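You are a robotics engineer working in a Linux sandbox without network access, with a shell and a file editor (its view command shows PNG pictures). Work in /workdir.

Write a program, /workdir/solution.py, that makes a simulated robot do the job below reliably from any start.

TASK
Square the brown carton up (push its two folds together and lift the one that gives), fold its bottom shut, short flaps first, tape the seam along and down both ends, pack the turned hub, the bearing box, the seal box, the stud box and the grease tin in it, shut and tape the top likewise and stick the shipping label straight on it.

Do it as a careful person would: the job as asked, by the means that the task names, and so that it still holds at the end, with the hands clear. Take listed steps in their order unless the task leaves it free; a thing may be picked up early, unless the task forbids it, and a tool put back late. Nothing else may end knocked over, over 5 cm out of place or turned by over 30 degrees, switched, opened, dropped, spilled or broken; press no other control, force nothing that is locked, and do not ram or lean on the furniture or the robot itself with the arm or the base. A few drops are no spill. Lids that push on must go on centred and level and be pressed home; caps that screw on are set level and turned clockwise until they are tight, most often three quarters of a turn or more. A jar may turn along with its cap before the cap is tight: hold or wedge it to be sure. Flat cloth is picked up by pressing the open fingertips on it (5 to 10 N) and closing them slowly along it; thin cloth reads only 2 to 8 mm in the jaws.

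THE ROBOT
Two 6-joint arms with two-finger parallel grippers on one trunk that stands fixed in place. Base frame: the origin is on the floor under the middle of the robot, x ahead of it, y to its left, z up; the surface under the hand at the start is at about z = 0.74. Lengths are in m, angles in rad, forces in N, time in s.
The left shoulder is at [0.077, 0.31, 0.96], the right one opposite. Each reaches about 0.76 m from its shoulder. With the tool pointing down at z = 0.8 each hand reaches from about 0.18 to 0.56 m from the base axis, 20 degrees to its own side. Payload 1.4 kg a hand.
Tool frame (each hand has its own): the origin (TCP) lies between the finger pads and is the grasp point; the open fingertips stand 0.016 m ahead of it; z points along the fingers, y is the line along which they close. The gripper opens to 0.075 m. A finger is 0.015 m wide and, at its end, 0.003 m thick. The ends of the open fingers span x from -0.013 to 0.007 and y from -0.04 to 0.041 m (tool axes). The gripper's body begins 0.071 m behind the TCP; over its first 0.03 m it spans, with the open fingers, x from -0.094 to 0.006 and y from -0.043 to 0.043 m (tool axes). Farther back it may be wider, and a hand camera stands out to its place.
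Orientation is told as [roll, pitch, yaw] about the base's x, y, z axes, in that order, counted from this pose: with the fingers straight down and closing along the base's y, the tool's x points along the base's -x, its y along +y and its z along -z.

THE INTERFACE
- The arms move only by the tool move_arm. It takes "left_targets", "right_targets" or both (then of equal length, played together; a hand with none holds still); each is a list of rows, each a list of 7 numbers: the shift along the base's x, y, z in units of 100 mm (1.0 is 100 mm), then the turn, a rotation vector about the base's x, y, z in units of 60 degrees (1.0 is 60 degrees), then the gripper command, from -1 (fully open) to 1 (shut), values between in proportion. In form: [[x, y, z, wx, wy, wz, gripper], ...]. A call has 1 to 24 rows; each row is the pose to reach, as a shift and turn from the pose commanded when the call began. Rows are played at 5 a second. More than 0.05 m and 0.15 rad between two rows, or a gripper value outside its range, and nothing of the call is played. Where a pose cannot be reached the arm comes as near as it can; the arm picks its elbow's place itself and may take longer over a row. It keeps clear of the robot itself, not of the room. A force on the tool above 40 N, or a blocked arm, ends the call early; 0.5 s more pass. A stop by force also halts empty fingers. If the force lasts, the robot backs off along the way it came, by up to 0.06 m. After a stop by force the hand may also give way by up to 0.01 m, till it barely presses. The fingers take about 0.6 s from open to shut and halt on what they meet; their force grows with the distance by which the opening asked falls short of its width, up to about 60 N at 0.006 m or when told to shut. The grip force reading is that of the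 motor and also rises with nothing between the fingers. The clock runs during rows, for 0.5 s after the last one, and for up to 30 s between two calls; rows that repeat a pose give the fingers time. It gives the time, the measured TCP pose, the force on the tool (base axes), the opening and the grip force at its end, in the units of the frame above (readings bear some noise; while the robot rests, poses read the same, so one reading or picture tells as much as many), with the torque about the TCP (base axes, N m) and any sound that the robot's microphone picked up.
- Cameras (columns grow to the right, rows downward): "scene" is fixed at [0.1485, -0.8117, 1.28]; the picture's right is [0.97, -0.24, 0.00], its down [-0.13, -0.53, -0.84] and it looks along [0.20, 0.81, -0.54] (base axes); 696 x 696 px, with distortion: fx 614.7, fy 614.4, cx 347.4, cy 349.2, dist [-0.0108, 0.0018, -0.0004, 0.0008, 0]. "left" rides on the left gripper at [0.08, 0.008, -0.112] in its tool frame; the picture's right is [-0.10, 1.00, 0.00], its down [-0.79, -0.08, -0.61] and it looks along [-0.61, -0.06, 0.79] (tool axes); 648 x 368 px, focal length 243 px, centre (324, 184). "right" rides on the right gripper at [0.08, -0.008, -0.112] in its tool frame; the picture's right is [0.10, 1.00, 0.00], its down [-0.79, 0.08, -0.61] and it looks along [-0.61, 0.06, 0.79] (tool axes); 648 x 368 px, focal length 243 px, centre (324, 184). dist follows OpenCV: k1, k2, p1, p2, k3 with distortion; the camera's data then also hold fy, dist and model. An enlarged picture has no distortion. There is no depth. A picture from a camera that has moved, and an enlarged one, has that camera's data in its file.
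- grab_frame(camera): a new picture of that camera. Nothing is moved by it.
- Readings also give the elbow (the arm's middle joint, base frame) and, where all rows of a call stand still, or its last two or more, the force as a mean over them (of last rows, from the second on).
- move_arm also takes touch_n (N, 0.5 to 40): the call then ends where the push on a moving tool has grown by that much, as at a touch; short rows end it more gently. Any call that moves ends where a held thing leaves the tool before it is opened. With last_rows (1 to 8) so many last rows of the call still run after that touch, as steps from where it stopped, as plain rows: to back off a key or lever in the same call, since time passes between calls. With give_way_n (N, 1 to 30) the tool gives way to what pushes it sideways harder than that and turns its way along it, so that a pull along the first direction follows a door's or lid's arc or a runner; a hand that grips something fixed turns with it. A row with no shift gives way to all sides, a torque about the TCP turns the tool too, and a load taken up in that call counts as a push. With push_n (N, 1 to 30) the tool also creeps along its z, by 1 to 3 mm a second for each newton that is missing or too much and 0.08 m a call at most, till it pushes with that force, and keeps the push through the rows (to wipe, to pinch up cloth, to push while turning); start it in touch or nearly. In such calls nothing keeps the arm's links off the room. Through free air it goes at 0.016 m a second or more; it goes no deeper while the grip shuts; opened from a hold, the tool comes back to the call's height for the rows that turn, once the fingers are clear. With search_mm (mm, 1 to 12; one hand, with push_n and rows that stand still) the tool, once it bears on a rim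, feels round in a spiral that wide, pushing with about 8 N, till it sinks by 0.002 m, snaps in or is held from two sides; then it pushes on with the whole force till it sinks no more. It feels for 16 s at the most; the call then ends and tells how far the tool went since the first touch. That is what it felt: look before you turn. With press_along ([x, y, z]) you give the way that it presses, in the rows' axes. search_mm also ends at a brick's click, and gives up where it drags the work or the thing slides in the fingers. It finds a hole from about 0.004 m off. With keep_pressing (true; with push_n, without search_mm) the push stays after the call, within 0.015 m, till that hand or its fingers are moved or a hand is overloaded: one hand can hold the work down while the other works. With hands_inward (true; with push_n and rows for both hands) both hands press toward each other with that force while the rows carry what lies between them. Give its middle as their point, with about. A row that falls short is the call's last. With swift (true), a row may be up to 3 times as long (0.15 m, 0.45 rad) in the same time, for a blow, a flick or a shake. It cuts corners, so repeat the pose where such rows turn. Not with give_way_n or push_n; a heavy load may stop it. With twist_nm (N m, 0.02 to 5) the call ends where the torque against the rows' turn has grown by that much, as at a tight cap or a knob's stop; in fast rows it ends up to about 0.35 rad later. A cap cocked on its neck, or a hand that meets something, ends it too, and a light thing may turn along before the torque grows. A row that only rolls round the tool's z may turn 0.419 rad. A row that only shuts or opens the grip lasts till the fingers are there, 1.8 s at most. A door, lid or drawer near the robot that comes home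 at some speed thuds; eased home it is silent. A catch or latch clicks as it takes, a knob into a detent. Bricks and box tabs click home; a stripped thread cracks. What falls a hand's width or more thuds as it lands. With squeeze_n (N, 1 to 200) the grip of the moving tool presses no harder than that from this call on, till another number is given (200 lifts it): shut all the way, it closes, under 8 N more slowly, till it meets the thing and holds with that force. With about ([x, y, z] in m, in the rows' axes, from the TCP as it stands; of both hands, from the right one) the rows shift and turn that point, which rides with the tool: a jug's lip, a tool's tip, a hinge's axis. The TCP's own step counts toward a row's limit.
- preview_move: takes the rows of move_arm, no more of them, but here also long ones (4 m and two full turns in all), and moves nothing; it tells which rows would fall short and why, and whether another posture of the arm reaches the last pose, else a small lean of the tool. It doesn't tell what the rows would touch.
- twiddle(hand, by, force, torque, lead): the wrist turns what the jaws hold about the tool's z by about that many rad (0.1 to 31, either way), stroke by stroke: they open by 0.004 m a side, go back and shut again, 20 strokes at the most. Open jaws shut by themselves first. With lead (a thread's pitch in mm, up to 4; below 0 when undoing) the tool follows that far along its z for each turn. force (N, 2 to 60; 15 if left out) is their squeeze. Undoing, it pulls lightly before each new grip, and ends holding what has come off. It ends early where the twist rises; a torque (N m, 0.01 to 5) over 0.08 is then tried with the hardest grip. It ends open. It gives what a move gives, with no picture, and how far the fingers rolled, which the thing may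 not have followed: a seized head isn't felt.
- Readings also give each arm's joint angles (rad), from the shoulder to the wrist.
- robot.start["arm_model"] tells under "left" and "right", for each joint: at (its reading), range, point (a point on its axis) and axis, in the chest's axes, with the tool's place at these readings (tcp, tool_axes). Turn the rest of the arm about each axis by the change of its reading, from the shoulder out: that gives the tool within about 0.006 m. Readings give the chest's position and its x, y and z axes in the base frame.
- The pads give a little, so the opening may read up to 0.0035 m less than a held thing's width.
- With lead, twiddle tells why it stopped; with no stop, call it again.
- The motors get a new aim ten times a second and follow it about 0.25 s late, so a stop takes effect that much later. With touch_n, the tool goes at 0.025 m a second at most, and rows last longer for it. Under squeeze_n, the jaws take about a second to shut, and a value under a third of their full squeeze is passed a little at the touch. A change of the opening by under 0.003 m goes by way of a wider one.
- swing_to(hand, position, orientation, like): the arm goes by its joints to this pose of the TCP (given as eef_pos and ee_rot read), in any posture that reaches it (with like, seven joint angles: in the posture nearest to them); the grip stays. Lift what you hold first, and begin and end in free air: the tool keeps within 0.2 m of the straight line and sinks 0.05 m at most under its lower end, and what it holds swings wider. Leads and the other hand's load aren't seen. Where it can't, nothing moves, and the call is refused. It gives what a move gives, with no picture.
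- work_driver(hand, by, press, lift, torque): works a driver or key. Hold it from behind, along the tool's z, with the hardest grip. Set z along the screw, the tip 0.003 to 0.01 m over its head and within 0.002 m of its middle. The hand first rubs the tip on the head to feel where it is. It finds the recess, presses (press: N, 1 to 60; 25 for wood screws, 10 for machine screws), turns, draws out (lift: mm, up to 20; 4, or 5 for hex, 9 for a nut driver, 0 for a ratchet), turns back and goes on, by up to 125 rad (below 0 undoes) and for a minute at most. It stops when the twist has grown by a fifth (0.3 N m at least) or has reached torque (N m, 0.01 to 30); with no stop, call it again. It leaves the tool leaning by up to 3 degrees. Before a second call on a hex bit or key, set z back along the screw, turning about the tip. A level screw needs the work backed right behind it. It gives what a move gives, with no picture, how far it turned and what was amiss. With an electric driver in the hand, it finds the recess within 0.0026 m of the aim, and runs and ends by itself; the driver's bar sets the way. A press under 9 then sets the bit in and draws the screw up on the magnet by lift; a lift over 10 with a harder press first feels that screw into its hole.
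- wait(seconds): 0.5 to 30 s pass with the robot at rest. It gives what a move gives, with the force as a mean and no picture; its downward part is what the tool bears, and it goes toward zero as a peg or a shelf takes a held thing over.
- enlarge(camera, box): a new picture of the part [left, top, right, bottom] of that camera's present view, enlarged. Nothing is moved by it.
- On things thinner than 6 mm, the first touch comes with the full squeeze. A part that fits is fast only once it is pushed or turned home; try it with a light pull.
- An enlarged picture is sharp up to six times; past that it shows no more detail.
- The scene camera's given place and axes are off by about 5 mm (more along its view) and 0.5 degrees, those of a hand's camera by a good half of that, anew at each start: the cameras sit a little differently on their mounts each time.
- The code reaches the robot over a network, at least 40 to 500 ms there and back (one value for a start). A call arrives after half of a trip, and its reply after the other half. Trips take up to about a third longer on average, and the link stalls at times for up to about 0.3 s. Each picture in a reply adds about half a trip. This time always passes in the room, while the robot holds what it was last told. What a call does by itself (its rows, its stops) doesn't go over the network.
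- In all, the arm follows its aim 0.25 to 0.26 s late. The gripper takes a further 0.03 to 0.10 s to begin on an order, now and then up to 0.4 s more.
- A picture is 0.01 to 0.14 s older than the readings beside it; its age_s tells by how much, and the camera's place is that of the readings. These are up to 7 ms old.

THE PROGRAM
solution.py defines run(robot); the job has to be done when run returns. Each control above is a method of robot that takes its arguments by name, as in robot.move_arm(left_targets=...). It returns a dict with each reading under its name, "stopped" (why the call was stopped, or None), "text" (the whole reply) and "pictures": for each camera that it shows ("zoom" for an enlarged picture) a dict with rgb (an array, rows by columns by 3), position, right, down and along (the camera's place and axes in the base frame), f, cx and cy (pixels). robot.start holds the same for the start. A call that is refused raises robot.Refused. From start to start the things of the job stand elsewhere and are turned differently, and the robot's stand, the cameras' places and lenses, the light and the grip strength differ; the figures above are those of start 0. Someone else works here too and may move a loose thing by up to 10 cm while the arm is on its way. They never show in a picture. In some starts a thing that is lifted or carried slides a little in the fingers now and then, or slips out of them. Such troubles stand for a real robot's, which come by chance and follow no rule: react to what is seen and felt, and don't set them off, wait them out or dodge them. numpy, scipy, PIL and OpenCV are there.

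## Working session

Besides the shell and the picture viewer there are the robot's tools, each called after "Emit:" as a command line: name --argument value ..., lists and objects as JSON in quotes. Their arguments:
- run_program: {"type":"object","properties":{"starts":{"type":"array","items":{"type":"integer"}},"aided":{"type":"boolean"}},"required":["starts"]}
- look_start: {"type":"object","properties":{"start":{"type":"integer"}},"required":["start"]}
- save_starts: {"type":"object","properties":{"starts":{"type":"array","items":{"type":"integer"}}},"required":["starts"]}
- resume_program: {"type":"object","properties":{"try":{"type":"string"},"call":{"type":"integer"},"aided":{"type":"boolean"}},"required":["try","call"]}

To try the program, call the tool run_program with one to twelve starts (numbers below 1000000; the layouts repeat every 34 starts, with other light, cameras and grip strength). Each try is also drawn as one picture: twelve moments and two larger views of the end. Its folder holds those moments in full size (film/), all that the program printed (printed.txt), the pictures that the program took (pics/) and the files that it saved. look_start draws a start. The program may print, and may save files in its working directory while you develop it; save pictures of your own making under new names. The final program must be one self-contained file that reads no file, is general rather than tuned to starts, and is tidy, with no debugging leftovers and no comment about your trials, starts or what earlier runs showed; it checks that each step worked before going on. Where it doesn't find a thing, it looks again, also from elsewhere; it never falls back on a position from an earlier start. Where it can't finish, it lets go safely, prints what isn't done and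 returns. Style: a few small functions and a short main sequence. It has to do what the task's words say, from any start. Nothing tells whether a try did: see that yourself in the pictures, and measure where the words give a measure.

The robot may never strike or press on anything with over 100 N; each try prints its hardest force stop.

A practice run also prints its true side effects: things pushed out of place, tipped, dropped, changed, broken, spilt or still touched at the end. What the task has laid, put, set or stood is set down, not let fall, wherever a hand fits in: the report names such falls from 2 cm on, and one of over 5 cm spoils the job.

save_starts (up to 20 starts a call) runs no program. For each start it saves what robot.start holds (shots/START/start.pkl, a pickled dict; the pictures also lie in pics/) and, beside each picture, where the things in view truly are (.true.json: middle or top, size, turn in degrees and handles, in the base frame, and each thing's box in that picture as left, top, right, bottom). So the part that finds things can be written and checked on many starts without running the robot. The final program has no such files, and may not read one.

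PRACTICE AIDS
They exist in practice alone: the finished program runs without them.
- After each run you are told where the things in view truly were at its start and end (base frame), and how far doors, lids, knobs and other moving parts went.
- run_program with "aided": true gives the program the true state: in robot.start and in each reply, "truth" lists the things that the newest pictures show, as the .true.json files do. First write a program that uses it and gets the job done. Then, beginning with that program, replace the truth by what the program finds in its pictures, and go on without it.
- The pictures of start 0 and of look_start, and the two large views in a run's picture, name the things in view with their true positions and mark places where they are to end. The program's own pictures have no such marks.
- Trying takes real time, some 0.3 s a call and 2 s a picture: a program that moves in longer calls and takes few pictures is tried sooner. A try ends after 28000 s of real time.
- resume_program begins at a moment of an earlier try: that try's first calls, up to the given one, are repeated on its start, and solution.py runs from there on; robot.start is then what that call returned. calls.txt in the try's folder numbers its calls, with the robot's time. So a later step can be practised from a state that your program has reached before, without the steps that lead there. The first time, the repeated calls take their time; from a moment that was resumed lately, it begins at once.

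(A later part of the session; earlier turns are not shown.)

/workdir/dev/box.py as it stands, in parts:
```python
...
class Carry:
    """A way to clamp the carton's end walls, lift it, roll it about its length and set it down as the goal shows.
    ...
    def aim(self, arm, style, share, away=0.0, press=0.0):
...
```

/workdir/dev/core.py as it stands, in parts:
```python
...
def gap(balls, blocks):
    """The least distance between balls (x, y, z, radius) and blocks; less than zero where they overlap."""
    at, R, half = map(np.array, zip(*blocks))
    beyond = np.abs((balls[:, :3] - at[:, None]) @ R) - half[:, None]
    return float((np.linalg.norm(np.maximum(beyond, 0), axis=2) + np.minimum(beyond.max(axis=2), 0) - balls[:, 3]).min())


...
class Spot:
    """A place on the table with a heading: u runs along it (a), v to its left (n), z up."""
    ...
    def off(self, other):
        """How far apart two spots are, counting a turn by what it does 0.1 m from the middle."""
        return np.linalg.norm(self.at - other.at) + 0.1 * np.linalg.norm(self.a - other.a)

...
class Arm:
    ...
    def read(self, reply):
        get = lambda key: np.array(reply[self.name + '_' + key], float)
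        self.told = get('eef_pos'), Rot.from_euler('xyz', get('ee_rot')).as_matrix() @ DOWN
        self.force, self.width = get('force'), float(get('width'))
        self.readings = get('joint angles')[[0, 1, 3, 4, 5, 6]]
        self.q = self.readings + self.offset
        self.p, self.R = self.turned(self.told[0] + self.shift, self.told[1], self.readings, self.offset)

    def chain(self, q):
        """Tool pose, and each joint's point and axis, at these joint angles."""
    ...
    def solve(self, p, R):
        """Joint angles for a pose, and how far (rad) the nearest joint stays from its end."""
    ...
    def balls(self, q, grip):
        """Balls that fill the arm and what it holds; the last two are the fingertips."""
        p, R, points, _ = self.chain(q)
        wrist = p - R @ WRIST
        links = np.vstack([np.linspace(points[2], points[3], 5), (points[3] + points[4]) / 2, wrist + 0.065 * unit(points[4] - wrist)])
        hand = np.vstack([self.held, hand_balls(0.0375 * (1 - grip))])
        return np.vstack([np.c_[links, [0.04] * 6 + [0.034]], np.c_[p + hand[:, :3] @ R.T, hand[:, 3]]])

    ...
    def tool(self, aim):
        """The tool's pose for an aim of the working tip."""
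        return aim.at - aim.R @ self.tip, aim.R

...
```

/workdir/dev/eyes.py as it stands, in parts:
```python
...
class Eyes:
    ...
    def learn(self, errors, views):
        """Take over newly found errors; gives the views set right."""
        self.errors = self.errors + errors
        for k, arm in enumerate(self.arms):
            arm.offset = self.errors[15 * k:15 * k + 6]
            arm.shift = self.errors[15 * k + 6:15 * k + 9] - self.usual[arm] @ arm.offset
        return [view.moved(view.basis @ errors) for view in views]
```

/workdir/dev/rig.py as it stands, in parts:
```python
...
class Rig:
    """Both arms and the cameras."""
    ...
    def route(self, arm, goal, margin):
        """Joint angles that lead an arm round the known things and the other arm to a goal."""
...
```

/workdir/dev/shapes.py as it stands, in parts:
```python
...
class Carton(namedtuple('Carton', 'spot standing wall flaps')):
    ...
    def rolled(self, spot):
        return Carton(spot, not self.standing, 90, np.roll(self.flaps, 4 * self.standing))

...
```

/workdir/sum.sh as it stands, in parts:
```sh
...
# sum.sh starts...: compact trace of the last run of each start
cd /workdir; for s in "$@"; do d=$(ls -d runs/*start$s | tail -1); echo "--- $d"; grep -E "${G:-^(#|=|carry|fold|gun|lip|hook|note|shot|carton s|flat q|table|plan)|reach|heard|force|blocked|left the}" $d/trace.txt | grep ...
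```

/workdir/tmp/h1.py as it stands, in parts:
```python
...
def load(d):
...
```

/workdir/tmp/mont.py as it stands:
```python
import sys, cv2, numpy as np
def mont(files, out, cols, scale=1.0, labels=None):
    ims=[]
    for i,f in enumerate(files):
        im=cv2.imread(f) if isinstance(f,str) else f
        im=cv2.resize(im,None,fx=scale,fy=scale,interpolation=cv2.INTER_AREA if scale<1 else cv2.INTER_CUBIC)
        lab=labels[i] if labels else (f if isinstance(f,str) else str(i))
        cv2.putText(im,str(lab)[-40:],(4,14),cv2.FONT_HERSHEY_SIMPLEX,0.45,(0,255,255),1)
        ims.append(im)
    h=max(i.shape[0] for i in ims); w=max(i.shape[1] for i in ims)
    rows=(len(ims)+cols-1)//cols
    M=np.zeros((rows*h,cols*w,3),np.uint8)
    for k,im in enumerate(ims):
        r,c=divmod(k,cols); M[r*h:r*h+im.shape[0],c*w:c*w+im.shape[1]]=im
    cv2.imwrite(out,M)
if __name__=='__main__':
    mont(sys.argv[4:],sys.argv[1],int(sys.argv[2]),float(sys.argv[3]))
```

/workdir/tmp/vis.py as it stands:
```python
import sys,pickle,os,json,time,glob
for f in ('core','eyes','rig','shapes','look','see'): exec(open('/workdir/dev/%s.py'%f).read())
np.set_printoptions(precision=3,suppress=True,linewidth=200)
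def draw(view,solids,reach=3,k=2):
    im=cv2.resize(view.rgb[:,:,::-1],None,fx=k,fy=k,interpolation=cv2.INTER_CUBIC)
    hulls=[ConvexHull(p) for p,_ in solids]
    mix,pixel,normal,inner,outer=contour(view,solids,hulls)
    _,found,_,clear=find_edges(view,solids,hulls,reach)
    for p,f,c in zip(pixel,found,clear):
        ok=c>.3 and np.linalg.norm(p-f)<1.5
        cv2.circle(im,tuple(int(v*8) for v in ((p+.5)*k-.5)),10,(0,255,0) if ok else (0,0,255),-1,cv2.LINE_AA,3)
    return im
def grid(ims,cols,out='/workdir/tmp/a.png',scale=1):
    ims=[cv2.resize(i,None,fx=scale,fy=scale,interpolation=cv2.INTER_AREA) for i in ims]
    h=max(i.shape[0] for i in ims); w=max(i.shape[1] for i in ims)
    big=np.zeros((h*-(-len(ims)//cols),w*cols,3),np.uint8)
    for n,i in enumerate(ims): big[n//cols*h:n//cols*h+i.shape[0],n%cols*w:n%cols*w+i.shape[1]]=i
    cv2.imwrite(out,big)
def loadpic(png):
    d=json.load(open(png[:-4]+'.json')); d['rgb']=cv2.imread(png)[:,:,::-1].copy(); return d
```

View /workdir/tmp/a.png

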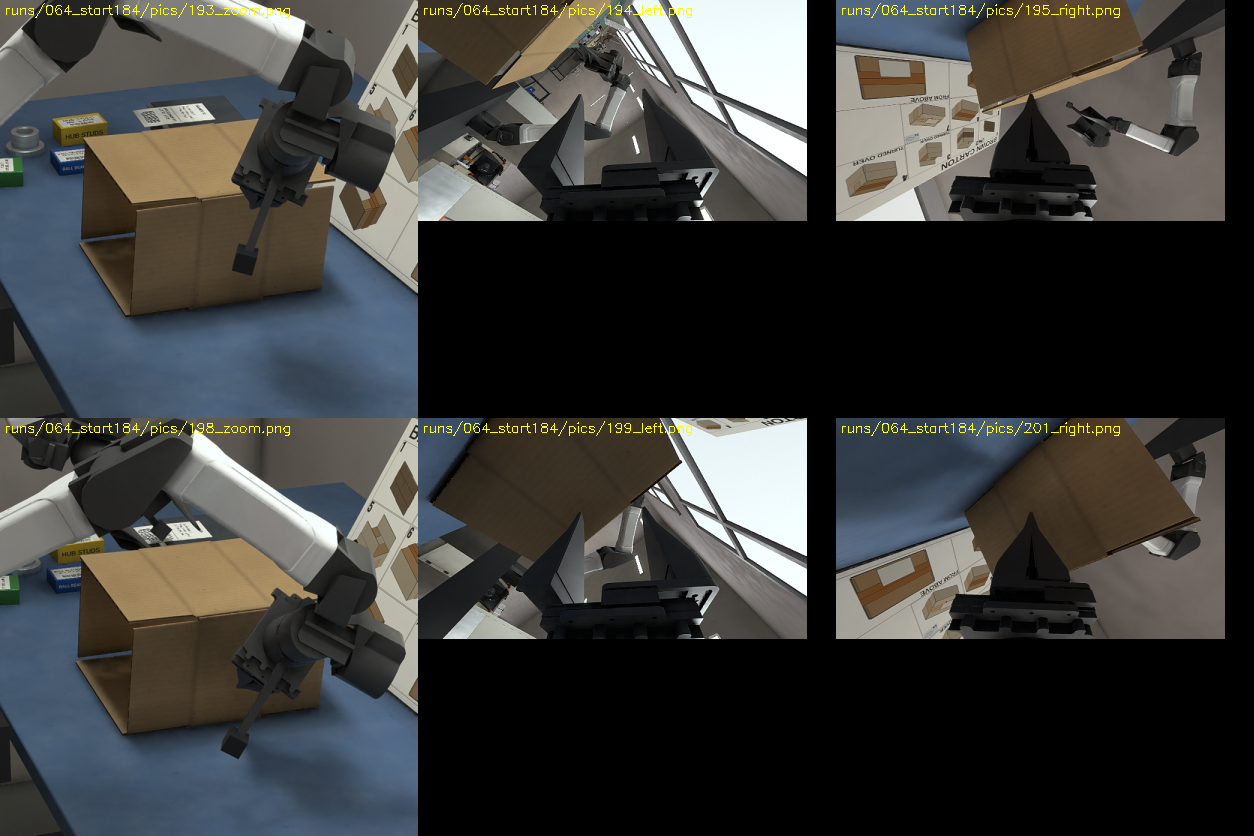

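```bash
cd /workdir && cat tmp/off.py; sed -n 1,60p tmp/rv.py; grep -E "^(# |table|plan|move)" runs/064_start184/trace.txt | cut -c1-150; cat runs/064_start184/printed.txt | tail -5 | cut -c1-300; ls runs/064_start184
```

```text
import sys,pickle,os,json,time,glob
for f in ('core','eyes','rig','shapes','look','see')+tuple(os.environ.get('PARTS','box tape goods label plan').split()): exec(open('/workdir/dev/%s.py'%f).read())
np.set_printoptions(precision=3,suppress=True,linewidth=200)
log=check_carton=check_spot=lambda *a:None
def wrap(d,p): return (d+p/2)%p-p/2
EDGES=[.22,.22,.37,.32,.27,.32,.32,.27,.32,.22,.27,.27,.27,.22,.22,.32,.22,.32,.27,.22,.32,.22,.32,.27,.32,.32,.27,.27,.32,.32,.32,.27,.27,.27]
import re,collections
KNOWN={}
for _d in sorted(glob.glob('/workdir/runs/0[5-9]*_start*')):
    try: _m=re.findall(r'^table \[(.*)\] \[(.*)\]',open(_d+'/trace.txt').read(),re.M)
    except OSError: continue
    if _m: KNOWN[int(_d.split('start')[1])%34]=[float(x) for x in (_m[-1][0]+' '+_m[-1][1]).split()]
for _i,_v in KNOWN.items(): EDGES[_i]=_v[0]
def truth(i):
    T={}
    for c in ('scene','left','right'): T.update({v['name']:v for v in json.load(open('/workdir/shots/%d/pics/000_%s.true.json'%(i,c)))['things']})
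    for d in glob.glob('/workdir/runs/047_start%d/survey.pkl'%(i+34)): T.update(pickle.load(open(d,'rb'))[2])
    return T
def layout(i):
    st=pickle.load(open('/workdir/shots/%d/start.pkl'%i,'rb'))
    class Rb: start=st
    rig=Rig(Rb); T=truth(i); rig.goods={}; e=EDGES[i]
    if 'brown carton' in T: c=T['brown carton']; base=Spot(c['centre'],c['yaw'])
    else:
        c=T['brown carton back wall']['centre']; base=Spot((c[0],c[1]+.15),-90)
    note_carton(rig,flat_carton(base))
    g=T.get('red tape gun'); note_gun(rig,Spot(g['centre'],g['yaw']) if g else Spot((base.at[0]+.04,base.at[1]-.39),5)); rig.gun_home=rig.gun
    l=T['shipping label']; note_label(rig,Spot(l['centre'],wrap(l['yaw']+90,180)))
    for k in GOODS:
        if k in T: note_good(rig,k,Spot(T[k]['centre'],T[k]['yaw']))
    rig.low,rig.high=vec(e,-.95),vec(e+(.34 if i==0 else .38 if i==10 else .42),.35)
    if i in KNOWN: rig.high=vec(*KNOWN[i][2:])
    rig.blocks['table'] = Block(vec(rig.low[0] + 0.4, 0, TABLE - 0.1), np.eye(3), vec(0.4, 1, 0.1))
    rig.blocks['leaflet'] = Block(vec(rig.high[0] + 0.145, 0, TABLE + 0.1), turn(Y, 20), vec(0.1, 1, 0.18))
    return rig
exec(open('/workdir/tmp/vis.py').read())
log=lambda *a:print(*a)
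def records(d):
    out=[]; f=open(d+'/views.pkl','rb')
    while True:
        try: out.append(pickle.load(f))
        except EOFError: return out
def rebuild(d,nums):
    class Rb: start=pickle.load(open(d+'/start.pkl','rb'))
    rig=Rig(Rb); views=[]
    for name,pic,holder,reply,errors,held,c,T in records(d):
        if int(name.split('_')[0]) not in nums: continue
        rig.eyes.errors=0*errors; rig.eyes.learn(errors,[]); rig.note(reply)
        for a,h in zip(rig.arms,held): a.held=h
        pic=dict(pic,rgb=cv2.imread('%s/pics/%s.png'%(d,name))[:,:,::-1].copy())
        views.append(rig.eyes.view(pic,{'left':rig.left,'right':rig.right}.get(holder)))
        carton=c and Carton(Spot(c[0],c[1]),*c[2:])
    return rig,views,carton,T
# red tape 0.434,-0.492,36 err 2,3,1
# shipping 0.535,0.144,-93 err 0,7,0
table [ 0.218 -0.89 ] [0.674 0.45 ]
# stud box 0.444,0.060,28 err -1,5,-1
# seal box 0.297,0.167,-12 err -2,6,1
# bearing  0.266,0.042,55 err -2,6,0
# grease t 0.251,0.256,-6 err -3,9,0
# turned h 0.353,0.263,-7 err -1,8,0
# red tape 0.435,-0.489,35 err 3,6,0
# red tape 0.321,-0.716,21 err 1,4,1
plan 0.43,-0.17,-90 e0.07 | 0.41,-0.17,-95 e0.06 | 0.46,-0.18,-42 e0.06 |
move left bearing box 0 0.1
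# bearing  0.266,0.041,-33 err -2,5,2
# bearing  0.400,0.180,-1 err -1,6,0
move left stud box 20 0.1
# stud box 0.389,0.010,27 err -1,6,-2
move left stud box 20 0.1
# stud box 0.389,0.008,26 err -1,4,-3
# stud box 0.439,0.281,2 err -1,7,0
FAIL stand Stuck('could not turn the carton over')
calls.txt
film
film.png
pics
printed.txt
solution.py
start.pkl
trace.txt
views.pkl
```

```bash
cd /workdir && cat > tmp/c1.py <<'E'
exec(open('/workdir/tmp/off.py').read())
def ck(start,name):
    fs=sorted(glob.glob('/workdir/ckpt/%d_*.pkl'%start),key=os.path.getmtime)
    for f in fs[::-1]:
        n,state,errors,arms,start0=pickle.load(open(f,'rb'))
        if n==name: break
    class Rb: start=start0
    rig=Rig(Rb); rig.eyes.learn(errors,[])
    for n,v in state.items(): setattr(rig,n,thaw(v))
    for a,d in zip(rig.arms,arms): vars(a).update({n:thaw(v) for n,v in d.items()})
    return rig
def thaw(v):
    return {k: thaw(x) for k, x in v.items()} if isinstance(v, dict) else v[1] if v[0] == 'v' else Spot(*v[1:]) if v[0] == 'Spot' else tuple(map(thaw, v[1:])) if v[0] == 'T' else globals()[v[0]](*map(thaw, v[1:]))
E
cat > tmp/c2.py <<'E'
exec(open('/workdir/tmp/c1.py').read())
rig=ck(184,'stand'); L=rig.left
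w=Carry(rig,rig.carton,rig.carton.rolled(rig.folding)); print(w.styles,w.ease)
a=w.aim(L,w.styles[L],0,.035); print(a.at, a.R)
for dz in (0,.055):
  b=a._replace(at=a.at+dz*Z+(.018*X if dz else 0))
  q=L.solve(*L.tool(b))[0]; B=L.balls(q,b.grip)
  for k,blk in rig.blocks.items():
    g=[gap(x[None],[blk]) for x in B]; print(dz,k,np.argmin(g),round(min(g),3),B[np.argmin(g)])
way=rig.route(L,a,.01)
for q in way: print(L.chain(q)[0])
E
OMP_NUM_THREADS=1 python3 tmp/c2.py; sed -n '150,160p' runs/064_start184/calls.txt | cut -c1-200; ls runs/064_start184/film; python3 - <<'E'
import pickle
f=open('/workdir/runs/064_start184/views.pkl','rb')
while True:
    try: r=pickle.load(f)
    except EOFError: break
    for k,v in r[-1].items():
        if 'feed' in k or 'disp' in k or 'label' in k: last=(k,v); print(r[0],k,v) if r[0].startswith(('193','199','008')) else 0
E
```

```text
{<__main__.Arm object at 0x7f18fd7fbb60>: (0, 75, 30), <__main__.Arm object at 0x7f1911668a50>: (86.74772817474859, 60, -45)} 0.0776808695876732
[ 0.458 -0.043  0.815] [[ 0.49   0.866  0.104]
 [ 0.246 -0.023 -0.969]
 [-0.837  0.5   -0.224]]
0 table 9 0.018 [0.485 0.101 0.777 0.019]
0 bench 3 0.156 [0.33  0.168 0.976 0.04 ]
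0 carton 25 0.019 [ 0.48  -0.038  0.833  0.007]
0 roll 26 0.561 [ 0.433 -0.036  0.806  0.007]
0 handle 26 0.694 [ 0.433 -0.036  0.806  0.007]
0 feeder 9 0.008 [0.485 0.101 0.777 0.019]
0 label 9 0.014 [0.485 0.101 0.777 0.019]
0 leaflet 9 0.174 [0.485 0.101 0.777 0.019]
0 seal box 4 0.123 [0.357 0.154 0.921 0.04 ]
0 grease tin 4 0.152 [0.357 0.154 0.921 0.04 ]
0 turned hub 4 0.132 [0.357 0.154 0.921 0.04 ]
0 bearing box 9 0.061 [0.485 0.101 0.777 0.019]
0 stud box 9 0.142 [0.485 0.101 0.777 0.019]
0.055 table 9 0.073 [0.503 0.101 0.832 0.019]
0.055 bench 3 0.192 [0.338 0.171 1.024 0.04 ]
0.055 carton 25 0.02 [ 0.498 -0.038  0.888  0.007]
0.055 roll 26 0.564 [ 0.451 -0.036  0.861  0.007]
0.055 handle 26 0.701 [ 0.451 -0.036  0.861  0.007]
0.055 feeder 9 -0.001 [0.503 0.101 0.832 0.019]
0.055 label 9 -0.002 [0.503 0.101 0.832 0.019]
0.055 leaflet 9 0.176 [0.503 0.101 0.832 0.019]
0.055 seal box 15 0.174 [0.438 0.054 0.889 0.02 ]
0.055 grease tin 4 0.206 [0.375 0.153 0.977 0.04 ]
0.055 turned hub 9 0.175 [0.503 0.101 0.832 0.019]
0.055 bearing box 9 0.098 [0.503 0.101 0.832 0.019]
0.055 stud box 9 0.156 [0.503 0.101 0.832 0.019]
[ 0.298 -0.186  0.817]
[ 0.297 -0.184  0.996]
[ 0.457 -0.027  0.999]
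[ 0.457 -0.027  0.819]
150 254.2 s move_arm
151 257.2 s move_arm
152 257.5 s enlarge
153 258.0 s grab_frame
154 258.6 s grab_frame
155 260.7 s wait
156 266.7 s move_arm
157 267.9 s move_arm
158 271.3 s move_arm
159 272.3 s swing_to
160 275.4 s move_arm
00_0s.png
01_18s.png
02_47s.png
03_66s.png
04_88s.png
05_114s.png
06_134s.png
07_169s.png
08_205s.png
09_241s.png
10_302s.png
11_344s.png
193_zoom shipping label {'name': 'shipping label', 'centre': [0.535, 0.136, 0.815], 'size': [0.064, 0.1, 0.0], 'yaw': -93.0, 'tilt': 0, 'foot_top_z': [0.814, 0.816]}
199_left shipping label {'name': 'shipping label', 'centre': [0.535, 0.136, 0.815], 'size': [0.064, 0.1, 0.0], 'yaw': -93.0, 'tilt': 0, 'foot_top_z': [0.814, 0.816]}
```

```bash
cd /workdir && for s in 183 185 190; do echo "--- $s"; sed -n '/===== pack/,$p' runs/064_start$s/trace.txt | grep -E '^(=====|note|plan|move|carry|hook|#|fold|grip|down|shot)|leant|left the|reach|blocked|force' | sed -E 's/hand out of reach, approached as far as the arm can//; s/np.float64//g' | cut -c1-170 | tail -34; done
```

```text
--- 183
===== pack t=594.10 cpu 41 23:13:43
fold [((0, 55, 0), 0.06), ((0, 45, -20), 0.06)]
## 410 0.410,-0.176,-74 w92 [ 0 -5 -5 -3] err 7,-6,0 fbf=90 lbf=90 lw=87 rbf=90
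shot 418 max lbf=90 ltf=-78 lw=87 rbf=90 rtf=-80
## 422 0.410,-0.175,-75 w92 [ -2 -46  -3 -47] err 8,-4,-0 lbf=90 ltf=-43 lw=87 rbf=90 rtf=-44
move left turned hub 0 0.1
# turned h 0.389,0.212,-7 err -2,4,0
grip turned hub 0.0383
grip sag [-0.115  0.593 -3.037]
down [ 1.174 -0.653  0.796]
# turned h 0.282,0.025,-7 err -2,0,0
# turned h 0.283,0.025,-11 err -1,0,-0
grip turned hub 0.038
grip sag [-2.012 -1.207 -3.726]
R t663 at 318,-21,1007 e -68,160,58 d 14,-5,-40 F 1,0,1 w0.0 c176/45 stopped in row 8 (right hand): the held thing left the tool; the commanded pose is now the measured o
note pack the turned hub stopped in row 8 (right hand): the held thing left the tool; the commanded pose is now the measured one
## 460 0.409,-0.168,-75 w92 [ -1 -38   0 -44] err 1,-4,0 bbf=90 lbf=90 ltf=-43 lw=87 rtf=-44
## 485 0.408,-0.173,-75 w93 [ -1 -44  -2 -45] err 6,-5,-0 ltf=-43 lw=87 rtf=-44
## 506 0.409,-0.173,-75 w92 [  0 -45  -2 -45] err 6,-5,0 ltf=-43 lw=87 rtf=-44
note FAIL pack Stuck('the turned hub is not to be seen') [('until', 1221), ('<lambda>', 1964), ('pack_good', 1954), ('take_good', 1824), ('approach_good', 1818), ('see_go
--- 185
note move the carton the carton has been moved
## 781 0.388,-0.164,-109 w91 [ -5 -48   0 -45] err -3,-2,1 ltf=-47 lw=88 rbf=90 rtf=-46
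carry [(0, 55, 0), (77.96895457438464, 60, -45)] 0.15
## 786 0.385,-0.156,-110 w94 [-4 -9  0 -3] err 0,-3,-1 bbf=90 fbf=90 lbf=90 ltf=-32 lw=88 rbf=90 rtf=-45
shot 793 down bbf=90 fbf=90 lbf=90 lw=88 rbf=90 rtf=-21
## 797 0.432,-0.165,-96 w93 [ -2 -33  -5 -11] err -5,-3,-0 bbf=90 fbf=90 lbf=90 ltf=-16 lw=88 rbf=90 rtf=-30
fold [((0, 55, 0), 0.06), ((0, 55, 0), 0.06)]
## 802 0.431,-0.166,-96 w93 [ -3 -34  -5 -11] err -4,-3,0 bbf=90 fbf=90 lbf=90 ltf=-16 lw=88 rbf=90 rtf=-30
shot 808 max fbf=90 lbf=90 ltf=-80 lw=88 rbf=90 rtf=-86
## 813 0.432,-0.157,-96 w92 [ -3 -49  -5 -32] err -3,-3,0 fbf=90 lbf=90 ltf=-36 lw=88 rbf=90 rtf=-48
move left turned hub 52 -0.8
move right turned hub 35 0.1
## 839 0.433,-0.161,-95 w91 [ -3 -48  -1 -38] err 0,-2,1 ltf=-36 lw=88 rbf=90 rtf=-48
# turned h 0.431,0.171,-7 err 1,4,-0
R t1260 at 426,85,823 e -13,-88,32 d 0,1,-6 F 0,-1,1 w67.1 c105/9  right :row 10 (row 10: the arm would meet the other arm; short by 0.017 m and 0.017 rad
R t1260 at 426,85,823 e 0,0,0 d 0,0,0 F 0,-1,1 w67.1 c18/4  right :row 10 (row 10: the arm would meet the other arm; short by 0.017 m and 0.017 rad
note pack the turned hub right 
R t1262 at 427,85,823 e 22,2,-103 d 0,0,0 F -1,0,1 w67.1 c115/5  right :row 2 (row 2: the arm would meet the other arm; short by 0.013 m and 0.0 rad)
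R t1262 at 427,85,823 e 0,0,0 d 0,0,0 F -1,0,1 w67.1 c18/4  right :row 2 (row 2: the arm would meet the other arm; short by 0.013 m and 0.0 rad)
R t1269 at 427,85,824 e 57,500,-212 d 6,-21,8 F 1,2,0 w74.9 c554/18  right :row 1 (row 1: the arm would meet the other arm; short by 0.023 m and 0.0 rad)
R t1269 at 427,85,824 e 0,0,0 d 0,0,0 F 1,2,0 w74.9 c18/4  right :row 1 (row 1: the arm would meet the other arm; short by 0.023 m and 0.0 rad)
R t1270 at 426,85,823 e 71,525,-213 d 5,-23,11 F 0,0,1 w74.9 c579/21  right :row 1 (row 1: the arm would meet the other arm; short by 0.025 m and 0.0 rad)
R t1270 at 426,85,823 e 0,0,0 d 0,0,0 F 0,0,1 w74.9 c18/4  right :row 1 (row 1: the arm would meet the other arm; short by 0.025 m and 0.0 rad)
R t1272 at 426,85,823 e 105,569,-215 d 3,-27,16 F 1,0,2 w74.9 c628/26  right :row 1 (row 1: the arm would meet the other arm; short by 0.031 m and 0.052 rad)
R t1272 at 426,85,823 e 0,0,0 d 0,0,0 F 1,0,2 w74.9 c18/4  right :row 1 (row 1: the arm would meet the other arm; short by 0.031 m and 0.052 rad)
note FAIL pack Upset('right ') [('until', 1225), ('see_carton', 998), ('seek', 977), ('look_round', 969), ('travel', 670), ('play', 581)]
R t1274 at 426,85,823 e 22,2,-103 d 0,0,0 F 0,0,2 w74.9 c115/4  right :row 2 (row 2: the arm would meet the other arm; short by 0.012 m and 0.0 rad)
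R t1274 at 426,85,823 e 0,0,0 d 0,0,0 F 0,0,2 w74.9 c18/4  right :row 2 (row 2: the arm would meet the other arm; short by 0.012 m and 0.0 rad)
R t1275 at 426,85,823 e 66,445,-197 d 1,-14,7 F 0,1,1 w74.9 c499/9  right :row 1 (row 1: the arm would meet the other arm; short by 0.025 m and 0.0 rad)
R t1275 at 426,85,823 e 0,0,0 d 0,0,0 F 0,1,1 w74.9 c18/4  right :row 1 (row 1: the arm would meet the other arm; short by 0.025 m and 0.0 rad)
R t1276 at 426,85,823 e 55,448,-317 d 3,5,7 F 0,0,1 w74.9 c561/13  right :row 1 (row 1: the arm would meet the other arm; short by 0.025 m and 0.0 rad)
R t1276 at 426,85,823 e 0,0,0 d 0,0,0 F 0,0,1 w74.9 c18/4  right :row 1 (row 1: the arm would meet the other arm; short by 0.025 m and 0.0 rad)
R t1278 at 427,85,823 e 67,445,-197 d 1,-14,7 F 1,1,0 w74.9 c498/9  right :row 1 (row 1: the arm would meet the other arm; short by 0.032 m and 0.035 rad)
R t1278 at 427,85,823 e 0,0,0 d 0,0,0 F 1,1,0 w74.9 c18/4  right :row 1 (row 1: the arm would meet the other arm; short by 0.032 m and 0.035 rad)
--- 190
shot 824_right (array([-73.,   5.,  18.]), 0)
move left stud box 52 -0.64
move right stud box 52 0.05
## 849 0.439,-0.150,-73 w92 [ -1 -47  -2 -38] err 10,-4,-0 lbf=90 ltf=-37 lw=88 rbf=90 rtf=-47
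# stud box 0.383,0.277,5 err 1,-3,3
grip stud box 0.0
note pack the stud box the stud box is not in the hand
## 864 0.423,-0.120,-86 w92 [  0 -48  -4 -38] err 9,-4,-1 bbf=90 fbf=90 lbf=90 ltf=-37 lw=88
carry [(0, 55, 0), (84.6723453456983, 50, -45)] 0.15
R t1288 at 402,239,860 e -78,642,-163 d 2,-13,51 F 1,2,1 w0.0 c644/54  right :row 2 (row 2: the arm would meet the other arm; short by 0.007 m and 0.0 rad)
R t1290 at 405,234,857 e -18,694,-176 d 0,-15,57 F 2,5,0 w0.0 c689/61  right :row 1 (row 1: the arm would meet the other arm; short by 0.023 m and 0.035 rad)
R t1292 at 414,224,854 e -9,684,-178 d 0,-14,56 F 1,1,-1 w0.0 c681/60  right :row 1 (row 1: the arm would meet the other arm; short by 0.014 m and 0.017 rad)
note move the carton right 
R t1295 at 403,217,864 e 17,7,-85 d 0,0,0 F 1,2,-1 w0.0 c71/3  right :row 3 (row 3: the arm would meet the other arm; short by 0.011 m and 0.0 rad)
## 876 0.422,-0.120,-86 w92 [ -2 -48  -6 -37] err 9,-4,-1 bbf=90 fbf=90 lbf=90 ltf=-37 lw=88 rbf=90
carry [(0, 55, 0), (84.7196962825913, 50, -45)] 0.15
R t1300 at 403,216,862 e -24,521,-59 d -2,-32,-4 F 1,1,1 w0.0 c514/37  right :row 1 (row 1: the arm would meet the other arm; short by 0.027 m and 0.035 rad)
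R t1302 at 403,215,862 e 13,697,-174 d -1,-14,60 F 0,0,0 w0.0 c691/63  right :row 1 (row 1: the arm would meet the other arm; short by 0.027 m and 0.035 rad)
R t1304 at 403,215,861 e 13,697,-175 d -1,-14,60 F 0,0,0 w0.0 c691/63  right :row 1 (row 1: the arm would meet the other arm; short by 0.028 m and 0.035 rad)
note move the carton right 
R t1307 at 403,215,861 e 26,15,-96 d 0,0,0 F 0,1,0 w0.0 c85/4  right :row 2 (row 2: the arm would meet the other arm; short by 0.015 m and 0.0 rad)
## 888 0.422,-0.121,-86 w92 [ -2 -48  -6 -37] err 10,-4,-1 bbf=90 fbf=90 lbf=90 ltf=-37 lw=88 rbf=90
carry [(0, 55, 0), (84.73873813125559, 50, -45)] 0.15
R t1311 at 403,215,860 e -24,520,-61 d -2,-32,-4 F 0,1,0 w0.0 c514/37  right :row 1 (row 1: the arm would meet the other arm; short by 0.026 m and 0.017 rad)
R t1313 at 403,215,860 e 13,696,-175 d -2,-14,60 F 0,0,0 w0.0 c691/63  right :row 1 (row 1: the arm would meet the other arm; short by 0.028 m and 0.035 rad)
R t1315 at 403,215,860 e 13,696,-175 d -2,-14,60 F 0,0,0 w0.0 c691/63  right :row 1 (row 1: the arm would meet the other arm; short by 0.027 m and 0.035 rad)
note move the carton right 
R t1318 at 403,215,860 e 27,14,-96 d 0,0,0 F 1,1,0 w0.0 c85/4  right :row 2 (row 2: the arm would meet the other arm; short by 0.015 m and 0.0 rad)
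## 900 0.422,-0.121,-86 w92 [ -2 -48  -6 -37] err 10,-4,-1 bbf=90 fbf=90 lbf=90 ltf=-37 lw=88 rbf=90
note FAIL pack Stuck('could not move the carton') [('until', 1221), ('<lambda>', 1964), ('pack_good', 1951), ('bring', 1407), ('until', 1226)]
R t1324 at 402,212,858 e 25,12,-98 d 0,0,0 F 2,5,0 w0.0 c86/3  right :row 2 (row 2: the arm would meet the other arm; short by 0.011 m and 0.0 rad)
R t1326 at 402,212,860 e 42,572,-160 d 5,-29,30 F 3,3,-1 w75.0 c577/45  right :row 1 (row 1: the arm would meet the other arm; short by 0.027 m and 0.035 rad)
R t1328 at 403,212,859 e 43,712,-181 d -3,-15,64 F 0,0,0 w75.0 c706/67  right :row 1 (row 1: the arm would meet the other arm; short by 0.026 m and 0.035 rad)
R t1330 at 403,212,859 e 43,712,-181 d -3,-15,64 F 0,0,0 w75.0 c706/67  right :row 1 (row 1: the arm would meet the other arm; short by 0.026 m and 0.035 rad)
```

```bash
cd /workdir && for s in 185 190; do echo "--- $s"; grep -E "^(table|plan|# ship)" runs/064_start$s/trace.txt | head -3; sed -n '/===== pack/,$p' runs/064_start$s/trace.txt | grep -E '^(=====|note|plan|move|carry|hook|#|fold|grip|down|shot)|leant|left the|reach|blocked|force|meet' | sed -E 's/hand out of reach, approached as far as the arm can//; s/np.float64//g; s/ (bbf|fbf|lbf|rbf)=90//g' | cut -c1-150 | head -42; done
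```

```text
--- 185
# shipping 0.627,0.082,-106 err 6,6,1
table [ 0.318 -0.92 ] [0.782 0.4  ]
plan 0.47,-0.17,-90 e0.07 | 0.45,-0.17,-95 e0.06 | 0.46,-0.18,-42 e0.06 |
===== pack t=921.80 cpu 52 23:22:22
fold [((0, 55, 0), 0.06), ((0, 55, 0), 0.06)]
## 647 0.452,-0.171,-93 w93 [ -3 -12  -4  -3] err 1,-4,-0 lw=88
shot 652 max ltf=-74 lw=88 rtf=-85
## 656 0.451,-0.165,-94 w92 [ -3 -48  -5 -36] err -3,-3,0 ltf=-40 lw=88 rtf=-47
move left turned hub 52 -0.8
move right turned hub 35 0.1
## 683 0.453,-0.169,-93 w92 [ -3 -47  -1 -42] err 0,-1,1 ltf=-40 lw=88 rtf=-47
# turned h 0.432,0.171,-8 err 2,4,0
R t997 at 434,77,840 e -7,-95,48 d 1,0,-7 F 0,-1,1 w67.1 c117/9  right :row 9 (row 9: the arm would meet the other arm; short by 0.012 m and 0.017 rad
R t997 at 434,77,840 e 0,0,0 d 0,0,0 F 0,-1,1 w67.1 c18/4  right :row 9 (row 9: the arm would meet the other arm; short by 0.012 m and 0.017 rad)
note pack the turned hub right 
R t1000 at 434,77,840 e 23,3,-102 d 0,0,0 F 0,-1,0 w67.1 c115/4  right :row 2 (row 2: the arm would meet the other arm; short by 0.011 m and 0.0 rad)
R t1000 at 434,77,840 e 0,0,0 d 0,0,0 F 0,-1,0 w67.1 c18/4  right :row 2 (row 2: the arm would meet the other arm; short by 0.011 m and 0.0 rad)
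R t1006 at 432,77,839 e 111,561,-198 d 3,-29,15 F -1,-2,1 w75.1 c616/27  right :row 1 (row 1: the arm would meet the other arm; short by 0.038 m and 0
R t1006 at 432,77,839 e 0,0,0 d 0,0,0 F -1,-2,1 w75.1 c18/4  right :row 1 (row 1: the arm would meet the other arm; short by 0.038 m and 0.0 rad)
## 717 0.450,-0.092,-91 w92 [ -4 -47   0   3] err 0,-2,0 ltf=-40 lw=88 rtf=-46
carry [(0, 55, 0), (87.03796776978973, 60, -45)] 0.06
## 722 0.449,-0.090,-92 w93 [ -4 -47  -3   3] err -3,-3,-1 ltf=-32 lw=88 rtf=-45
shot 729 down ltf=-5 lw=88 rtf=-19
## 733 0.449,-0.165,-96 w94 [ -3 -36  -5 -10] err -4,-3,-1 ltf=-15 lw=88 rtf=-34
fold [((0, 55, 0), 0.06), ((0, 55, 0), 0.06)]
## 738 0.449,-0.167,-96 w91 [ -4 -36  -5 -10] err -2,-3,-1 ltf=-15 lw=88 rtf=-34
shot 745 max ltf=-76 lw=88 rtf=-87
## 749 0.455,-0.112,-94 w93 [ -5 -46  -4   8] err -2,-2,1 ltf=-42 lw=88 rtf=-46
carry [(0, 55, -30), (85.517253797086, 60, -45)] 0.12
## 776 0.387,-0.168,-109 w92 [ -3 -46  -1   9] err 1,-3,1 ltf=-47 lw=88 rtf=-46
note move the carton the carton has been moved
## 781 0.388,-0.164,-109 w91 [ -5 -48   0 -45] err -3,-2,1 ltf=-47 lw=88 rtf=-46
carry [(0, 55, 0), (77.96895457438464, 60, -45)] 0.15
## 786 0.385,-0.156,-110 w94 [-4 -9  0 -3] err 0,-3,-1 ltf=-32 lw=88 rtf=-45
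shot 793 down lw=88 rtf=-21
## 797 0.432,-0.165,-96 w93 [ -2 -33  -5 -11] err -5,-3,-0 ltf=-16 lw=88 rtf=-30
fold [((0, 55, 0), 0.06), ((0, 55, 0), 0.06)]
## 802 0.431,-0.166,-96 w93 [ -3 -34  -5 -11] err -4,-3,0 ltf=-16 lw=88 rtf=-30
shot 808 max ltf=-80 lw=88 rtf=-86
## 813 0.432,-0.157,-96 w92 [ -3 -49  -5 -32] err -3,-3,0 ltf=-36 lw=88 rtf=-48
move left turned hub 52 -0.8
move right turned hub 35 0.1
## 839 0.433,-0.161,-95 w91 [ -3 -48  -1 -38] err 0,-2,1 ltf=-36 lw=88 rtf=-48
# turned h 0.431,0.171,-7 err 1,4,-0
R t1260 at 426,85,823 e -13,-88,32 d 0,1,-6 F 0,-1,1 w67.1 c105/9  right :row 10 (row 10: the arm would meet the other arm; short by 0.017 m and 0.017
--- 190
# shipping 0.607,-0.018,-97 err 8,-3,0
table [ 0.318 -0.95 ] [0.814 0.35 ]
plan 0.51,-0.27,-120 e0.07 | 0.45,-0.17,-75 e0.06 | 0.46,-0.16,-42 e0.06 |
===== pack t=803.50 cpu 66 23:17:50
fold [((0, 55, 0), 0.06), ((0, 35, 0), 0.06)]
## 558 0.449,-0.174,-76 w92 [-3 -1 -5 -2] err 11,-6,1 lw=88
shot 563 max ltf=-83 lw=88 rtf=-82
## 567 0.448,-0.175,-77 w91 [ -4 -46  -5 -46] err 10,-6,-0 ltf=-46 lw=88 rtf=-46
move left turned hub 52 -0.89
move left turned hub 35 0.1
## 593 0.450,-0.175,-78 w92 [ -3 -46  -2 -47] err 10,-3,-1 ltf=-46 lw=88 rtf=-46
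# turned h 0.638,0.125,-6 err 7,-5,0
grip turned hub 0.0379
grip sag [ 0.812 -0.724 -1.827]
down [ 1.025 -0.982  1.424]
## 633 0.453,-0.179,-77 w92 [ -3 -46  -1 -48] err 11,-3,-0 ltf=-46 lw=88 rtf=-46
# turned h 0.381,0.042,-6 err 4,-5,-0
move left turned hub 52 -0.89
move right turned hub 46 0.1
## 658 0.452,-0.179,-77 w92 [ -3 -45  -1 -48] err 11,-4,-0 ltf=-46 lw=88 rtf=-46
# turned h 0.381,0.041,-6 err 4,-6,-0
grip turned hub 0.0381
grip sag [3.056 0.858 0.944]
down [ 0.93  -0.611 -2.718]
## 701 0.475,-0.090,-96 w93 [ -3 -46  -2 -46] err 9,-1,0 ltf=-46 lw=88 rtf=-45
# turned h 0.480,-0.402,-9 err 4,-10,-0
carry [(0, 55, 0), (79.51165780493605, 60, -45)] 0.15
## 706 0.470,-0.099,-98 w93 [ -2 -38  -6 -40] err 6,-2,0 ltf=-42 lw=88 rtf=-36
shot 713 down lw=88 rtf=-27
## 717 0.452,-0.172,-74 w91 [ -3 -36  -6 -22] err 10,-4,1 ltf=-11 lw=88 rtf=-34
# turned h 0.481,-0.400,-7 err 5,-8,0
grip turned hub 0.0387
grip sag [-1.921 -0.468 -3.367]
## 731 0.450,-0.174,-74 w92 [ -2 -35  -6 -22] err 11,-6,1 ltf=-11 lw=88 rtf=-34
down [2.37 1.17 2.43]
shot 743_right (array([ -8., -30.,  18.]), 0)
fold [((0, 55, 0), 0.06), ((-10, 35, 0), 0.06)]
## 748 0.443,-0.176,-74 w92 [ -3 -35  -5 -21] err 11,-7,1 ltf=-11 lw=88 rtf=-34
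shot 753 max ltf=-74 lw=88 rtf=-84
## 757 0.437,-0.151,-73 w92 [ -4 -48  -4 -37] err 10,-7,-0 ltf=-37 lw=88 rtf=-47
# bearing  0.383,0.162,-0 err 2,-1,1
grip bearing box 0.0517
grip sag [ -0.723   0.306 -10.029]
## 773 0.438,-0.150,-73 w91 [ -2 -48  -4 -38] err 10,-6,-0 ltf=-37 lw=88 rtf=-47
down [ 0.031 -0.334 -2.028]
```

```bash
cd /workdir && python3 tmp/mont.py tmp/a.png 3 0.62 $(ls runs/064_start183/film/11_*) $(ls runs/064_start183/pics/4[56]*_zoom.png | head -2) $(ls runs/064_start185/film/1[01]_*) $(ls runs/064_start190/film/11_*)
```

```text
(no output)
```

View /workdir/tmp/a.png

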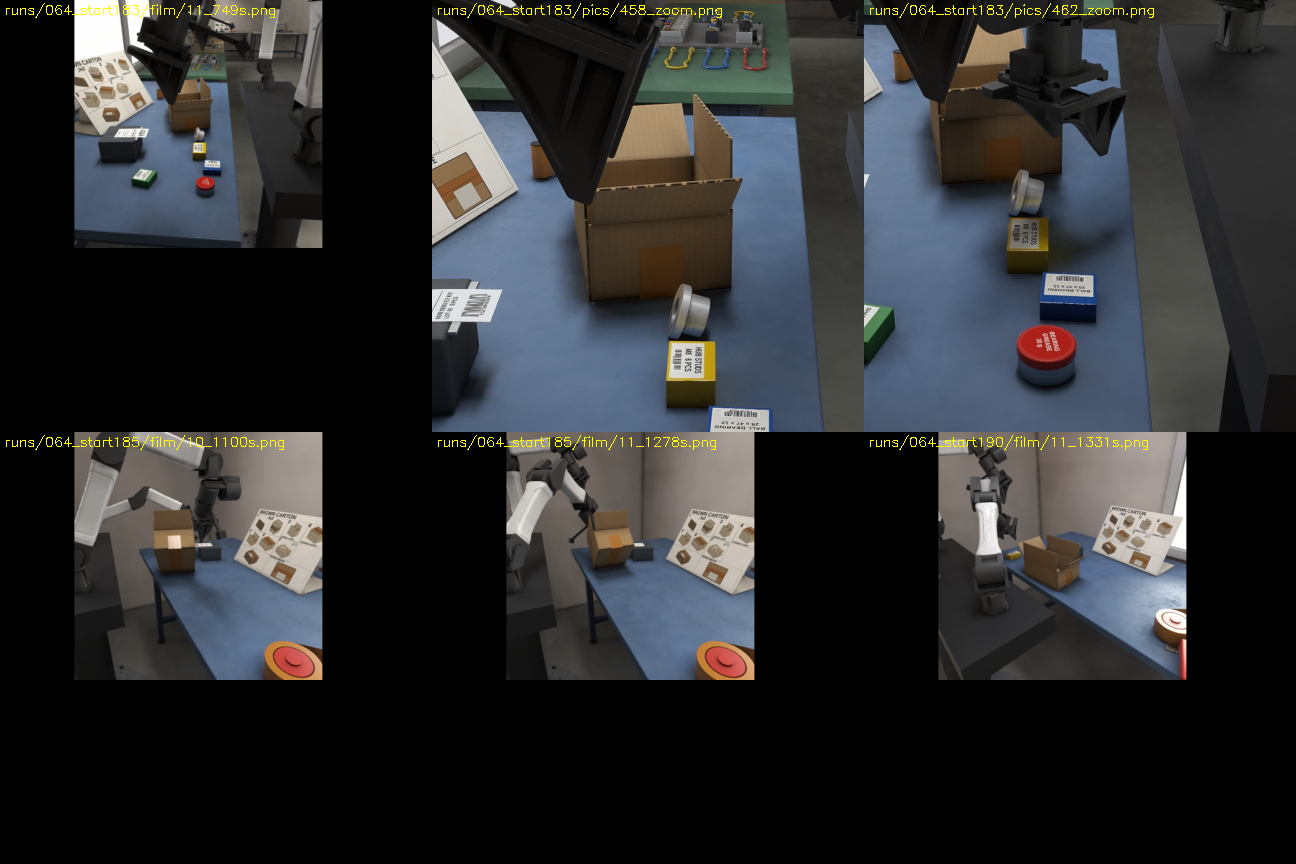

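```bash
cd /workdir && grep -H "left the tool" runs/*/trace.txt | grep -v "note" | cut -c1-130; ls -d runs/06* | wc -l; grep -B12 -A6 -m1 "left the tool" runs/064_start188/trace.txt | cut -c1-150;  grep -B8 -m1 "left the tool" runs/064_start183/trace.txt | cut -c1-150; python3 - <<'E'
import pickle
f=open('/workdir/runs/064_start188/views.pkl','rb'); last=None
while True:
    try: r=pickle.load(f)
    except EOFError: break
    v=r[-1].get('red tape gun')
    if v and v!=last: print(r[0],v); last=v
E
```

```text
runs/059_start68/trace.txt:R t612 at 495,-681,886 e 27,38,48 d -3,-4,7 F 0,1,-1 w0.0 c45/8 stopped in row 22 (right hand): the hel
runs/060_start68/trace.txt:R t49 at 509,-697,875 e 37,22,37 d -1,-1,-3 F 0,2,0 w0.0 c59/5 stopped in row 12 (right hand): the held
runs/060_start93/trace.txt:L t228 at 353,-184,754 e 1,3,5 d 1,-2,0 F 1,-3,-1 w0.0 c83/13 stopped in row 4 (right hand): the held t
runs/060_start93/trace.txt:R t228 at 425,-305,874 e -12,-134,40 d 0,1,1 F -3,0,0 w43.2 c156/3 stopped in row 4 (right hand): the h
runs/062_start102/trace.txt:R t1412 at 497,-717,835 e -89,-150,-3 d -1,-1,21 F 0,3,0 w0.0 c227/22 stopped in row 1 (right hand): t
runs/064_start183/trace.txt:R t495 at 556,-450,994 e 87,272,82 d -26,-5,45 F 1,-1,0 w0.0 c231/48 stopped in row 14 (right hand): t
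runs/064_start183/trace.txt:R t663 at 318,-21,1007 e -68,160,58 d 14,-5,-40 F 1,0,1 w0.0 c176/45 stopped in row 8 (right hand): th
runs/064_start188/trace.txt:R t567 at 553,-332,1031 e 9,-31,22 d 28,23,-29 F -1,1,-1 w0.0 c160/49 stopped in row 19 (right hand): 
runs/064_start190/trace.txt:L t176 at 504,-56,840 e 99,-326,12 d -1,-1,21 F 0,0,0 w0.1 c342/21 stopped in row 3 (left hand): the h
39
R t548 at 377,-737,850 e 2,0,2 d 0,0,0 F -2,6,0 w75.1 c7/0 
find [ 0.416 -0.705 20.919] score 0.57 q 0.60
# red tape 0.416,-0.705,21 err -3,-8,1
R t551 at 374,-740,803 e 5,0,5 d 0,0,0 F 2,-5,0 w75.1 c10/0 
R t552 at 369,-739,795 e 0,1,-3 d 0,0,0 F 0,0,0 w75.1 c6/0 
R t553 at 368,-743,799 e -1,-2,1 d 0,0,0 F -1,3,0 w75.1 c8/0 
R t554 at 367,-741,796 e -1,0,-2 d 0,0,0 F 0,1,1 w75.1 c7/0 
R t556 at 367,-742,770 e -1,-1,2 d 0,0,0 F -1,5,1 w75.1 c11/0 
R t556 at 369,-741,768 e 0,0,0 d 0,0,0 F 2,-5,-1 w75.1 c10/1 
R t559 at 370,-741,764 e 1,0,-4 d 0,0,0 F -2,2,1 w21.7 c8/1 
R t560 at 568,-700,835 e 2,1,-3 d 0,-1,0 F 2,-6,-3 w21.7 c24/4 
gun in hand q0.57 [ 2.189 -0.879  5.902] [ 0.556 -2.445  1.875] err [-1. -5.  6.]
R t567 at 553,-332,1031 e 9,-31,22 d 28,23,-29 F -1,1,-1 w0.0 c160/49 stopped in row 19 (right hand): the held thing left the tool; the commanded pose
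R t568 at 553,-332,1029 e 0,0,0 d 0,0,0 F 1,0,1 w0.0 c5/0 
note tape the seam stopped in row 19 (right hand): the held thing left the tool; the commanded pose is now the measured one
L t569 at 363,358,1018 e 1,-1,0 d 0,0,0 F 0,1,1 w74.8 c4/1 
R t570 at 601,-520,1080 e 0,0,-1 d 0,0,0 F 2,0,2 w0.0 c5/0 
carton q 0.78
## 356 0.463,-0.172,-37 w86 [43 90 49 90] err -2,5,-0 bbf=53 fbf=48 rbf=90
gun [-176.   -0.  -31.] [ 1. -0. -4.] 
R t478 at 327,-52,942 e 3,-1,-8 d 0,-1,0 F 0,-1,-4 w22.0 c36/6 
gun [-176.    1.   32.] [ 0. -1. -4.] 
L t480 at 445,-131,963 e 0,0,3 d 0,0,0 F -2,1,-1 w0.0 c3/3 
carton q 0.79
## 331 0.458,-0.166,-40 w87 [86 90 87 90] err -3,4,-0 bbf=90 fbf=90 lbf=91 lw=87
L t485 at 363,360,1018 e 3,0,-2 d 0,-1,0 F 1,1,2 w74.8 c1/3 
R t491 at 486,-234,965 e -7,13,-1 d -3,-2,4 F -3,1,-6 w22.0 c18/4 
R t495 at 556,-450,994 e 87,272,82 d -26,-5,45 F 1,-1,0 w0.0 c231/48 stopped in row 14 (right hand): the held thing left the tool; the commanded pose 
030_zoom {'name': 'red tape gun', 'centre': [0.534, -0.666, 0.769], 'size': [0.307, 0.125, 0.058], 'yaw': 10.0, 'tilt': 0, 'foot_top_z': [0.74, 0.798], 'handles': [[0.445, -0.699, 0.769]]}
044_zoom {'name': 'red tape gun', 'centre': [0.419, -0.697, 0.769], 'size': [0.307, 0.125, 0.058], 'yaw': 20.0, 'tilt': 0, 'foot_top_z': [0.74, 0.798], 'handles': [[0.337, -0.746, 0.769]]}
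346_zoom {'name': 'red tape gun', 'centre': [0.42, -0.697, 0.836], 'size': [0.307, 0.125, 0.058], 'yaw': 21.0, 'tilt': 1, 'foot_top_z': [0.805, 0.866], 'handles': [[0.339, -0.747, 0.835]]}
354_zoom {'name': 'red tape gun', 'centre': [0.767, -0.523, 0.769], 'size': [0.307, 0.125, 0.058], 'yaw': 89.0, 'tilt': 0, 'foot_top_z': [0.74, 0.798], 'handles': [[0.783, -0.617, 0.769]]}
```

```bash
cd /workdir && ls runs/064_start188/pics | sort -n | tail -42 | tr '\n' ' '; cp runs/064_start188/film.png tmp/a.png; python3 -c "
import cv2; a=cv2.imread('/workdir/tmp/a.png'); print(a.shape); h=a.shape[0]; cv2.imwrite('/workdir/tmp/a.png',a[int(h*.5):])"
```

```text
364_right.json 364_right.png 367_left.json 367_left.png 368_right.json 368_right.png 372_left.json 372_left.png 373_right.json 373_right.png 376_left.json 376_left.png 377_right.json 377_right.png 380_left.json 380_left.png 381_right.json 381_right.png 382_scene.json 382_scene.png 385_left.json 385_left.png 386_right.json 386_right.png 389_left.json 389_left.png 390_right.json 390_right.png 393_left.json 393_left.png 394_right.json 394_right.png 397_left.json 397_left.png 398_right.json 398_right.png 402_left.json 402_left.png 403_right.json 403_right.png 404_scene.json 404_scene.png (1000, 1280, 3)
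```

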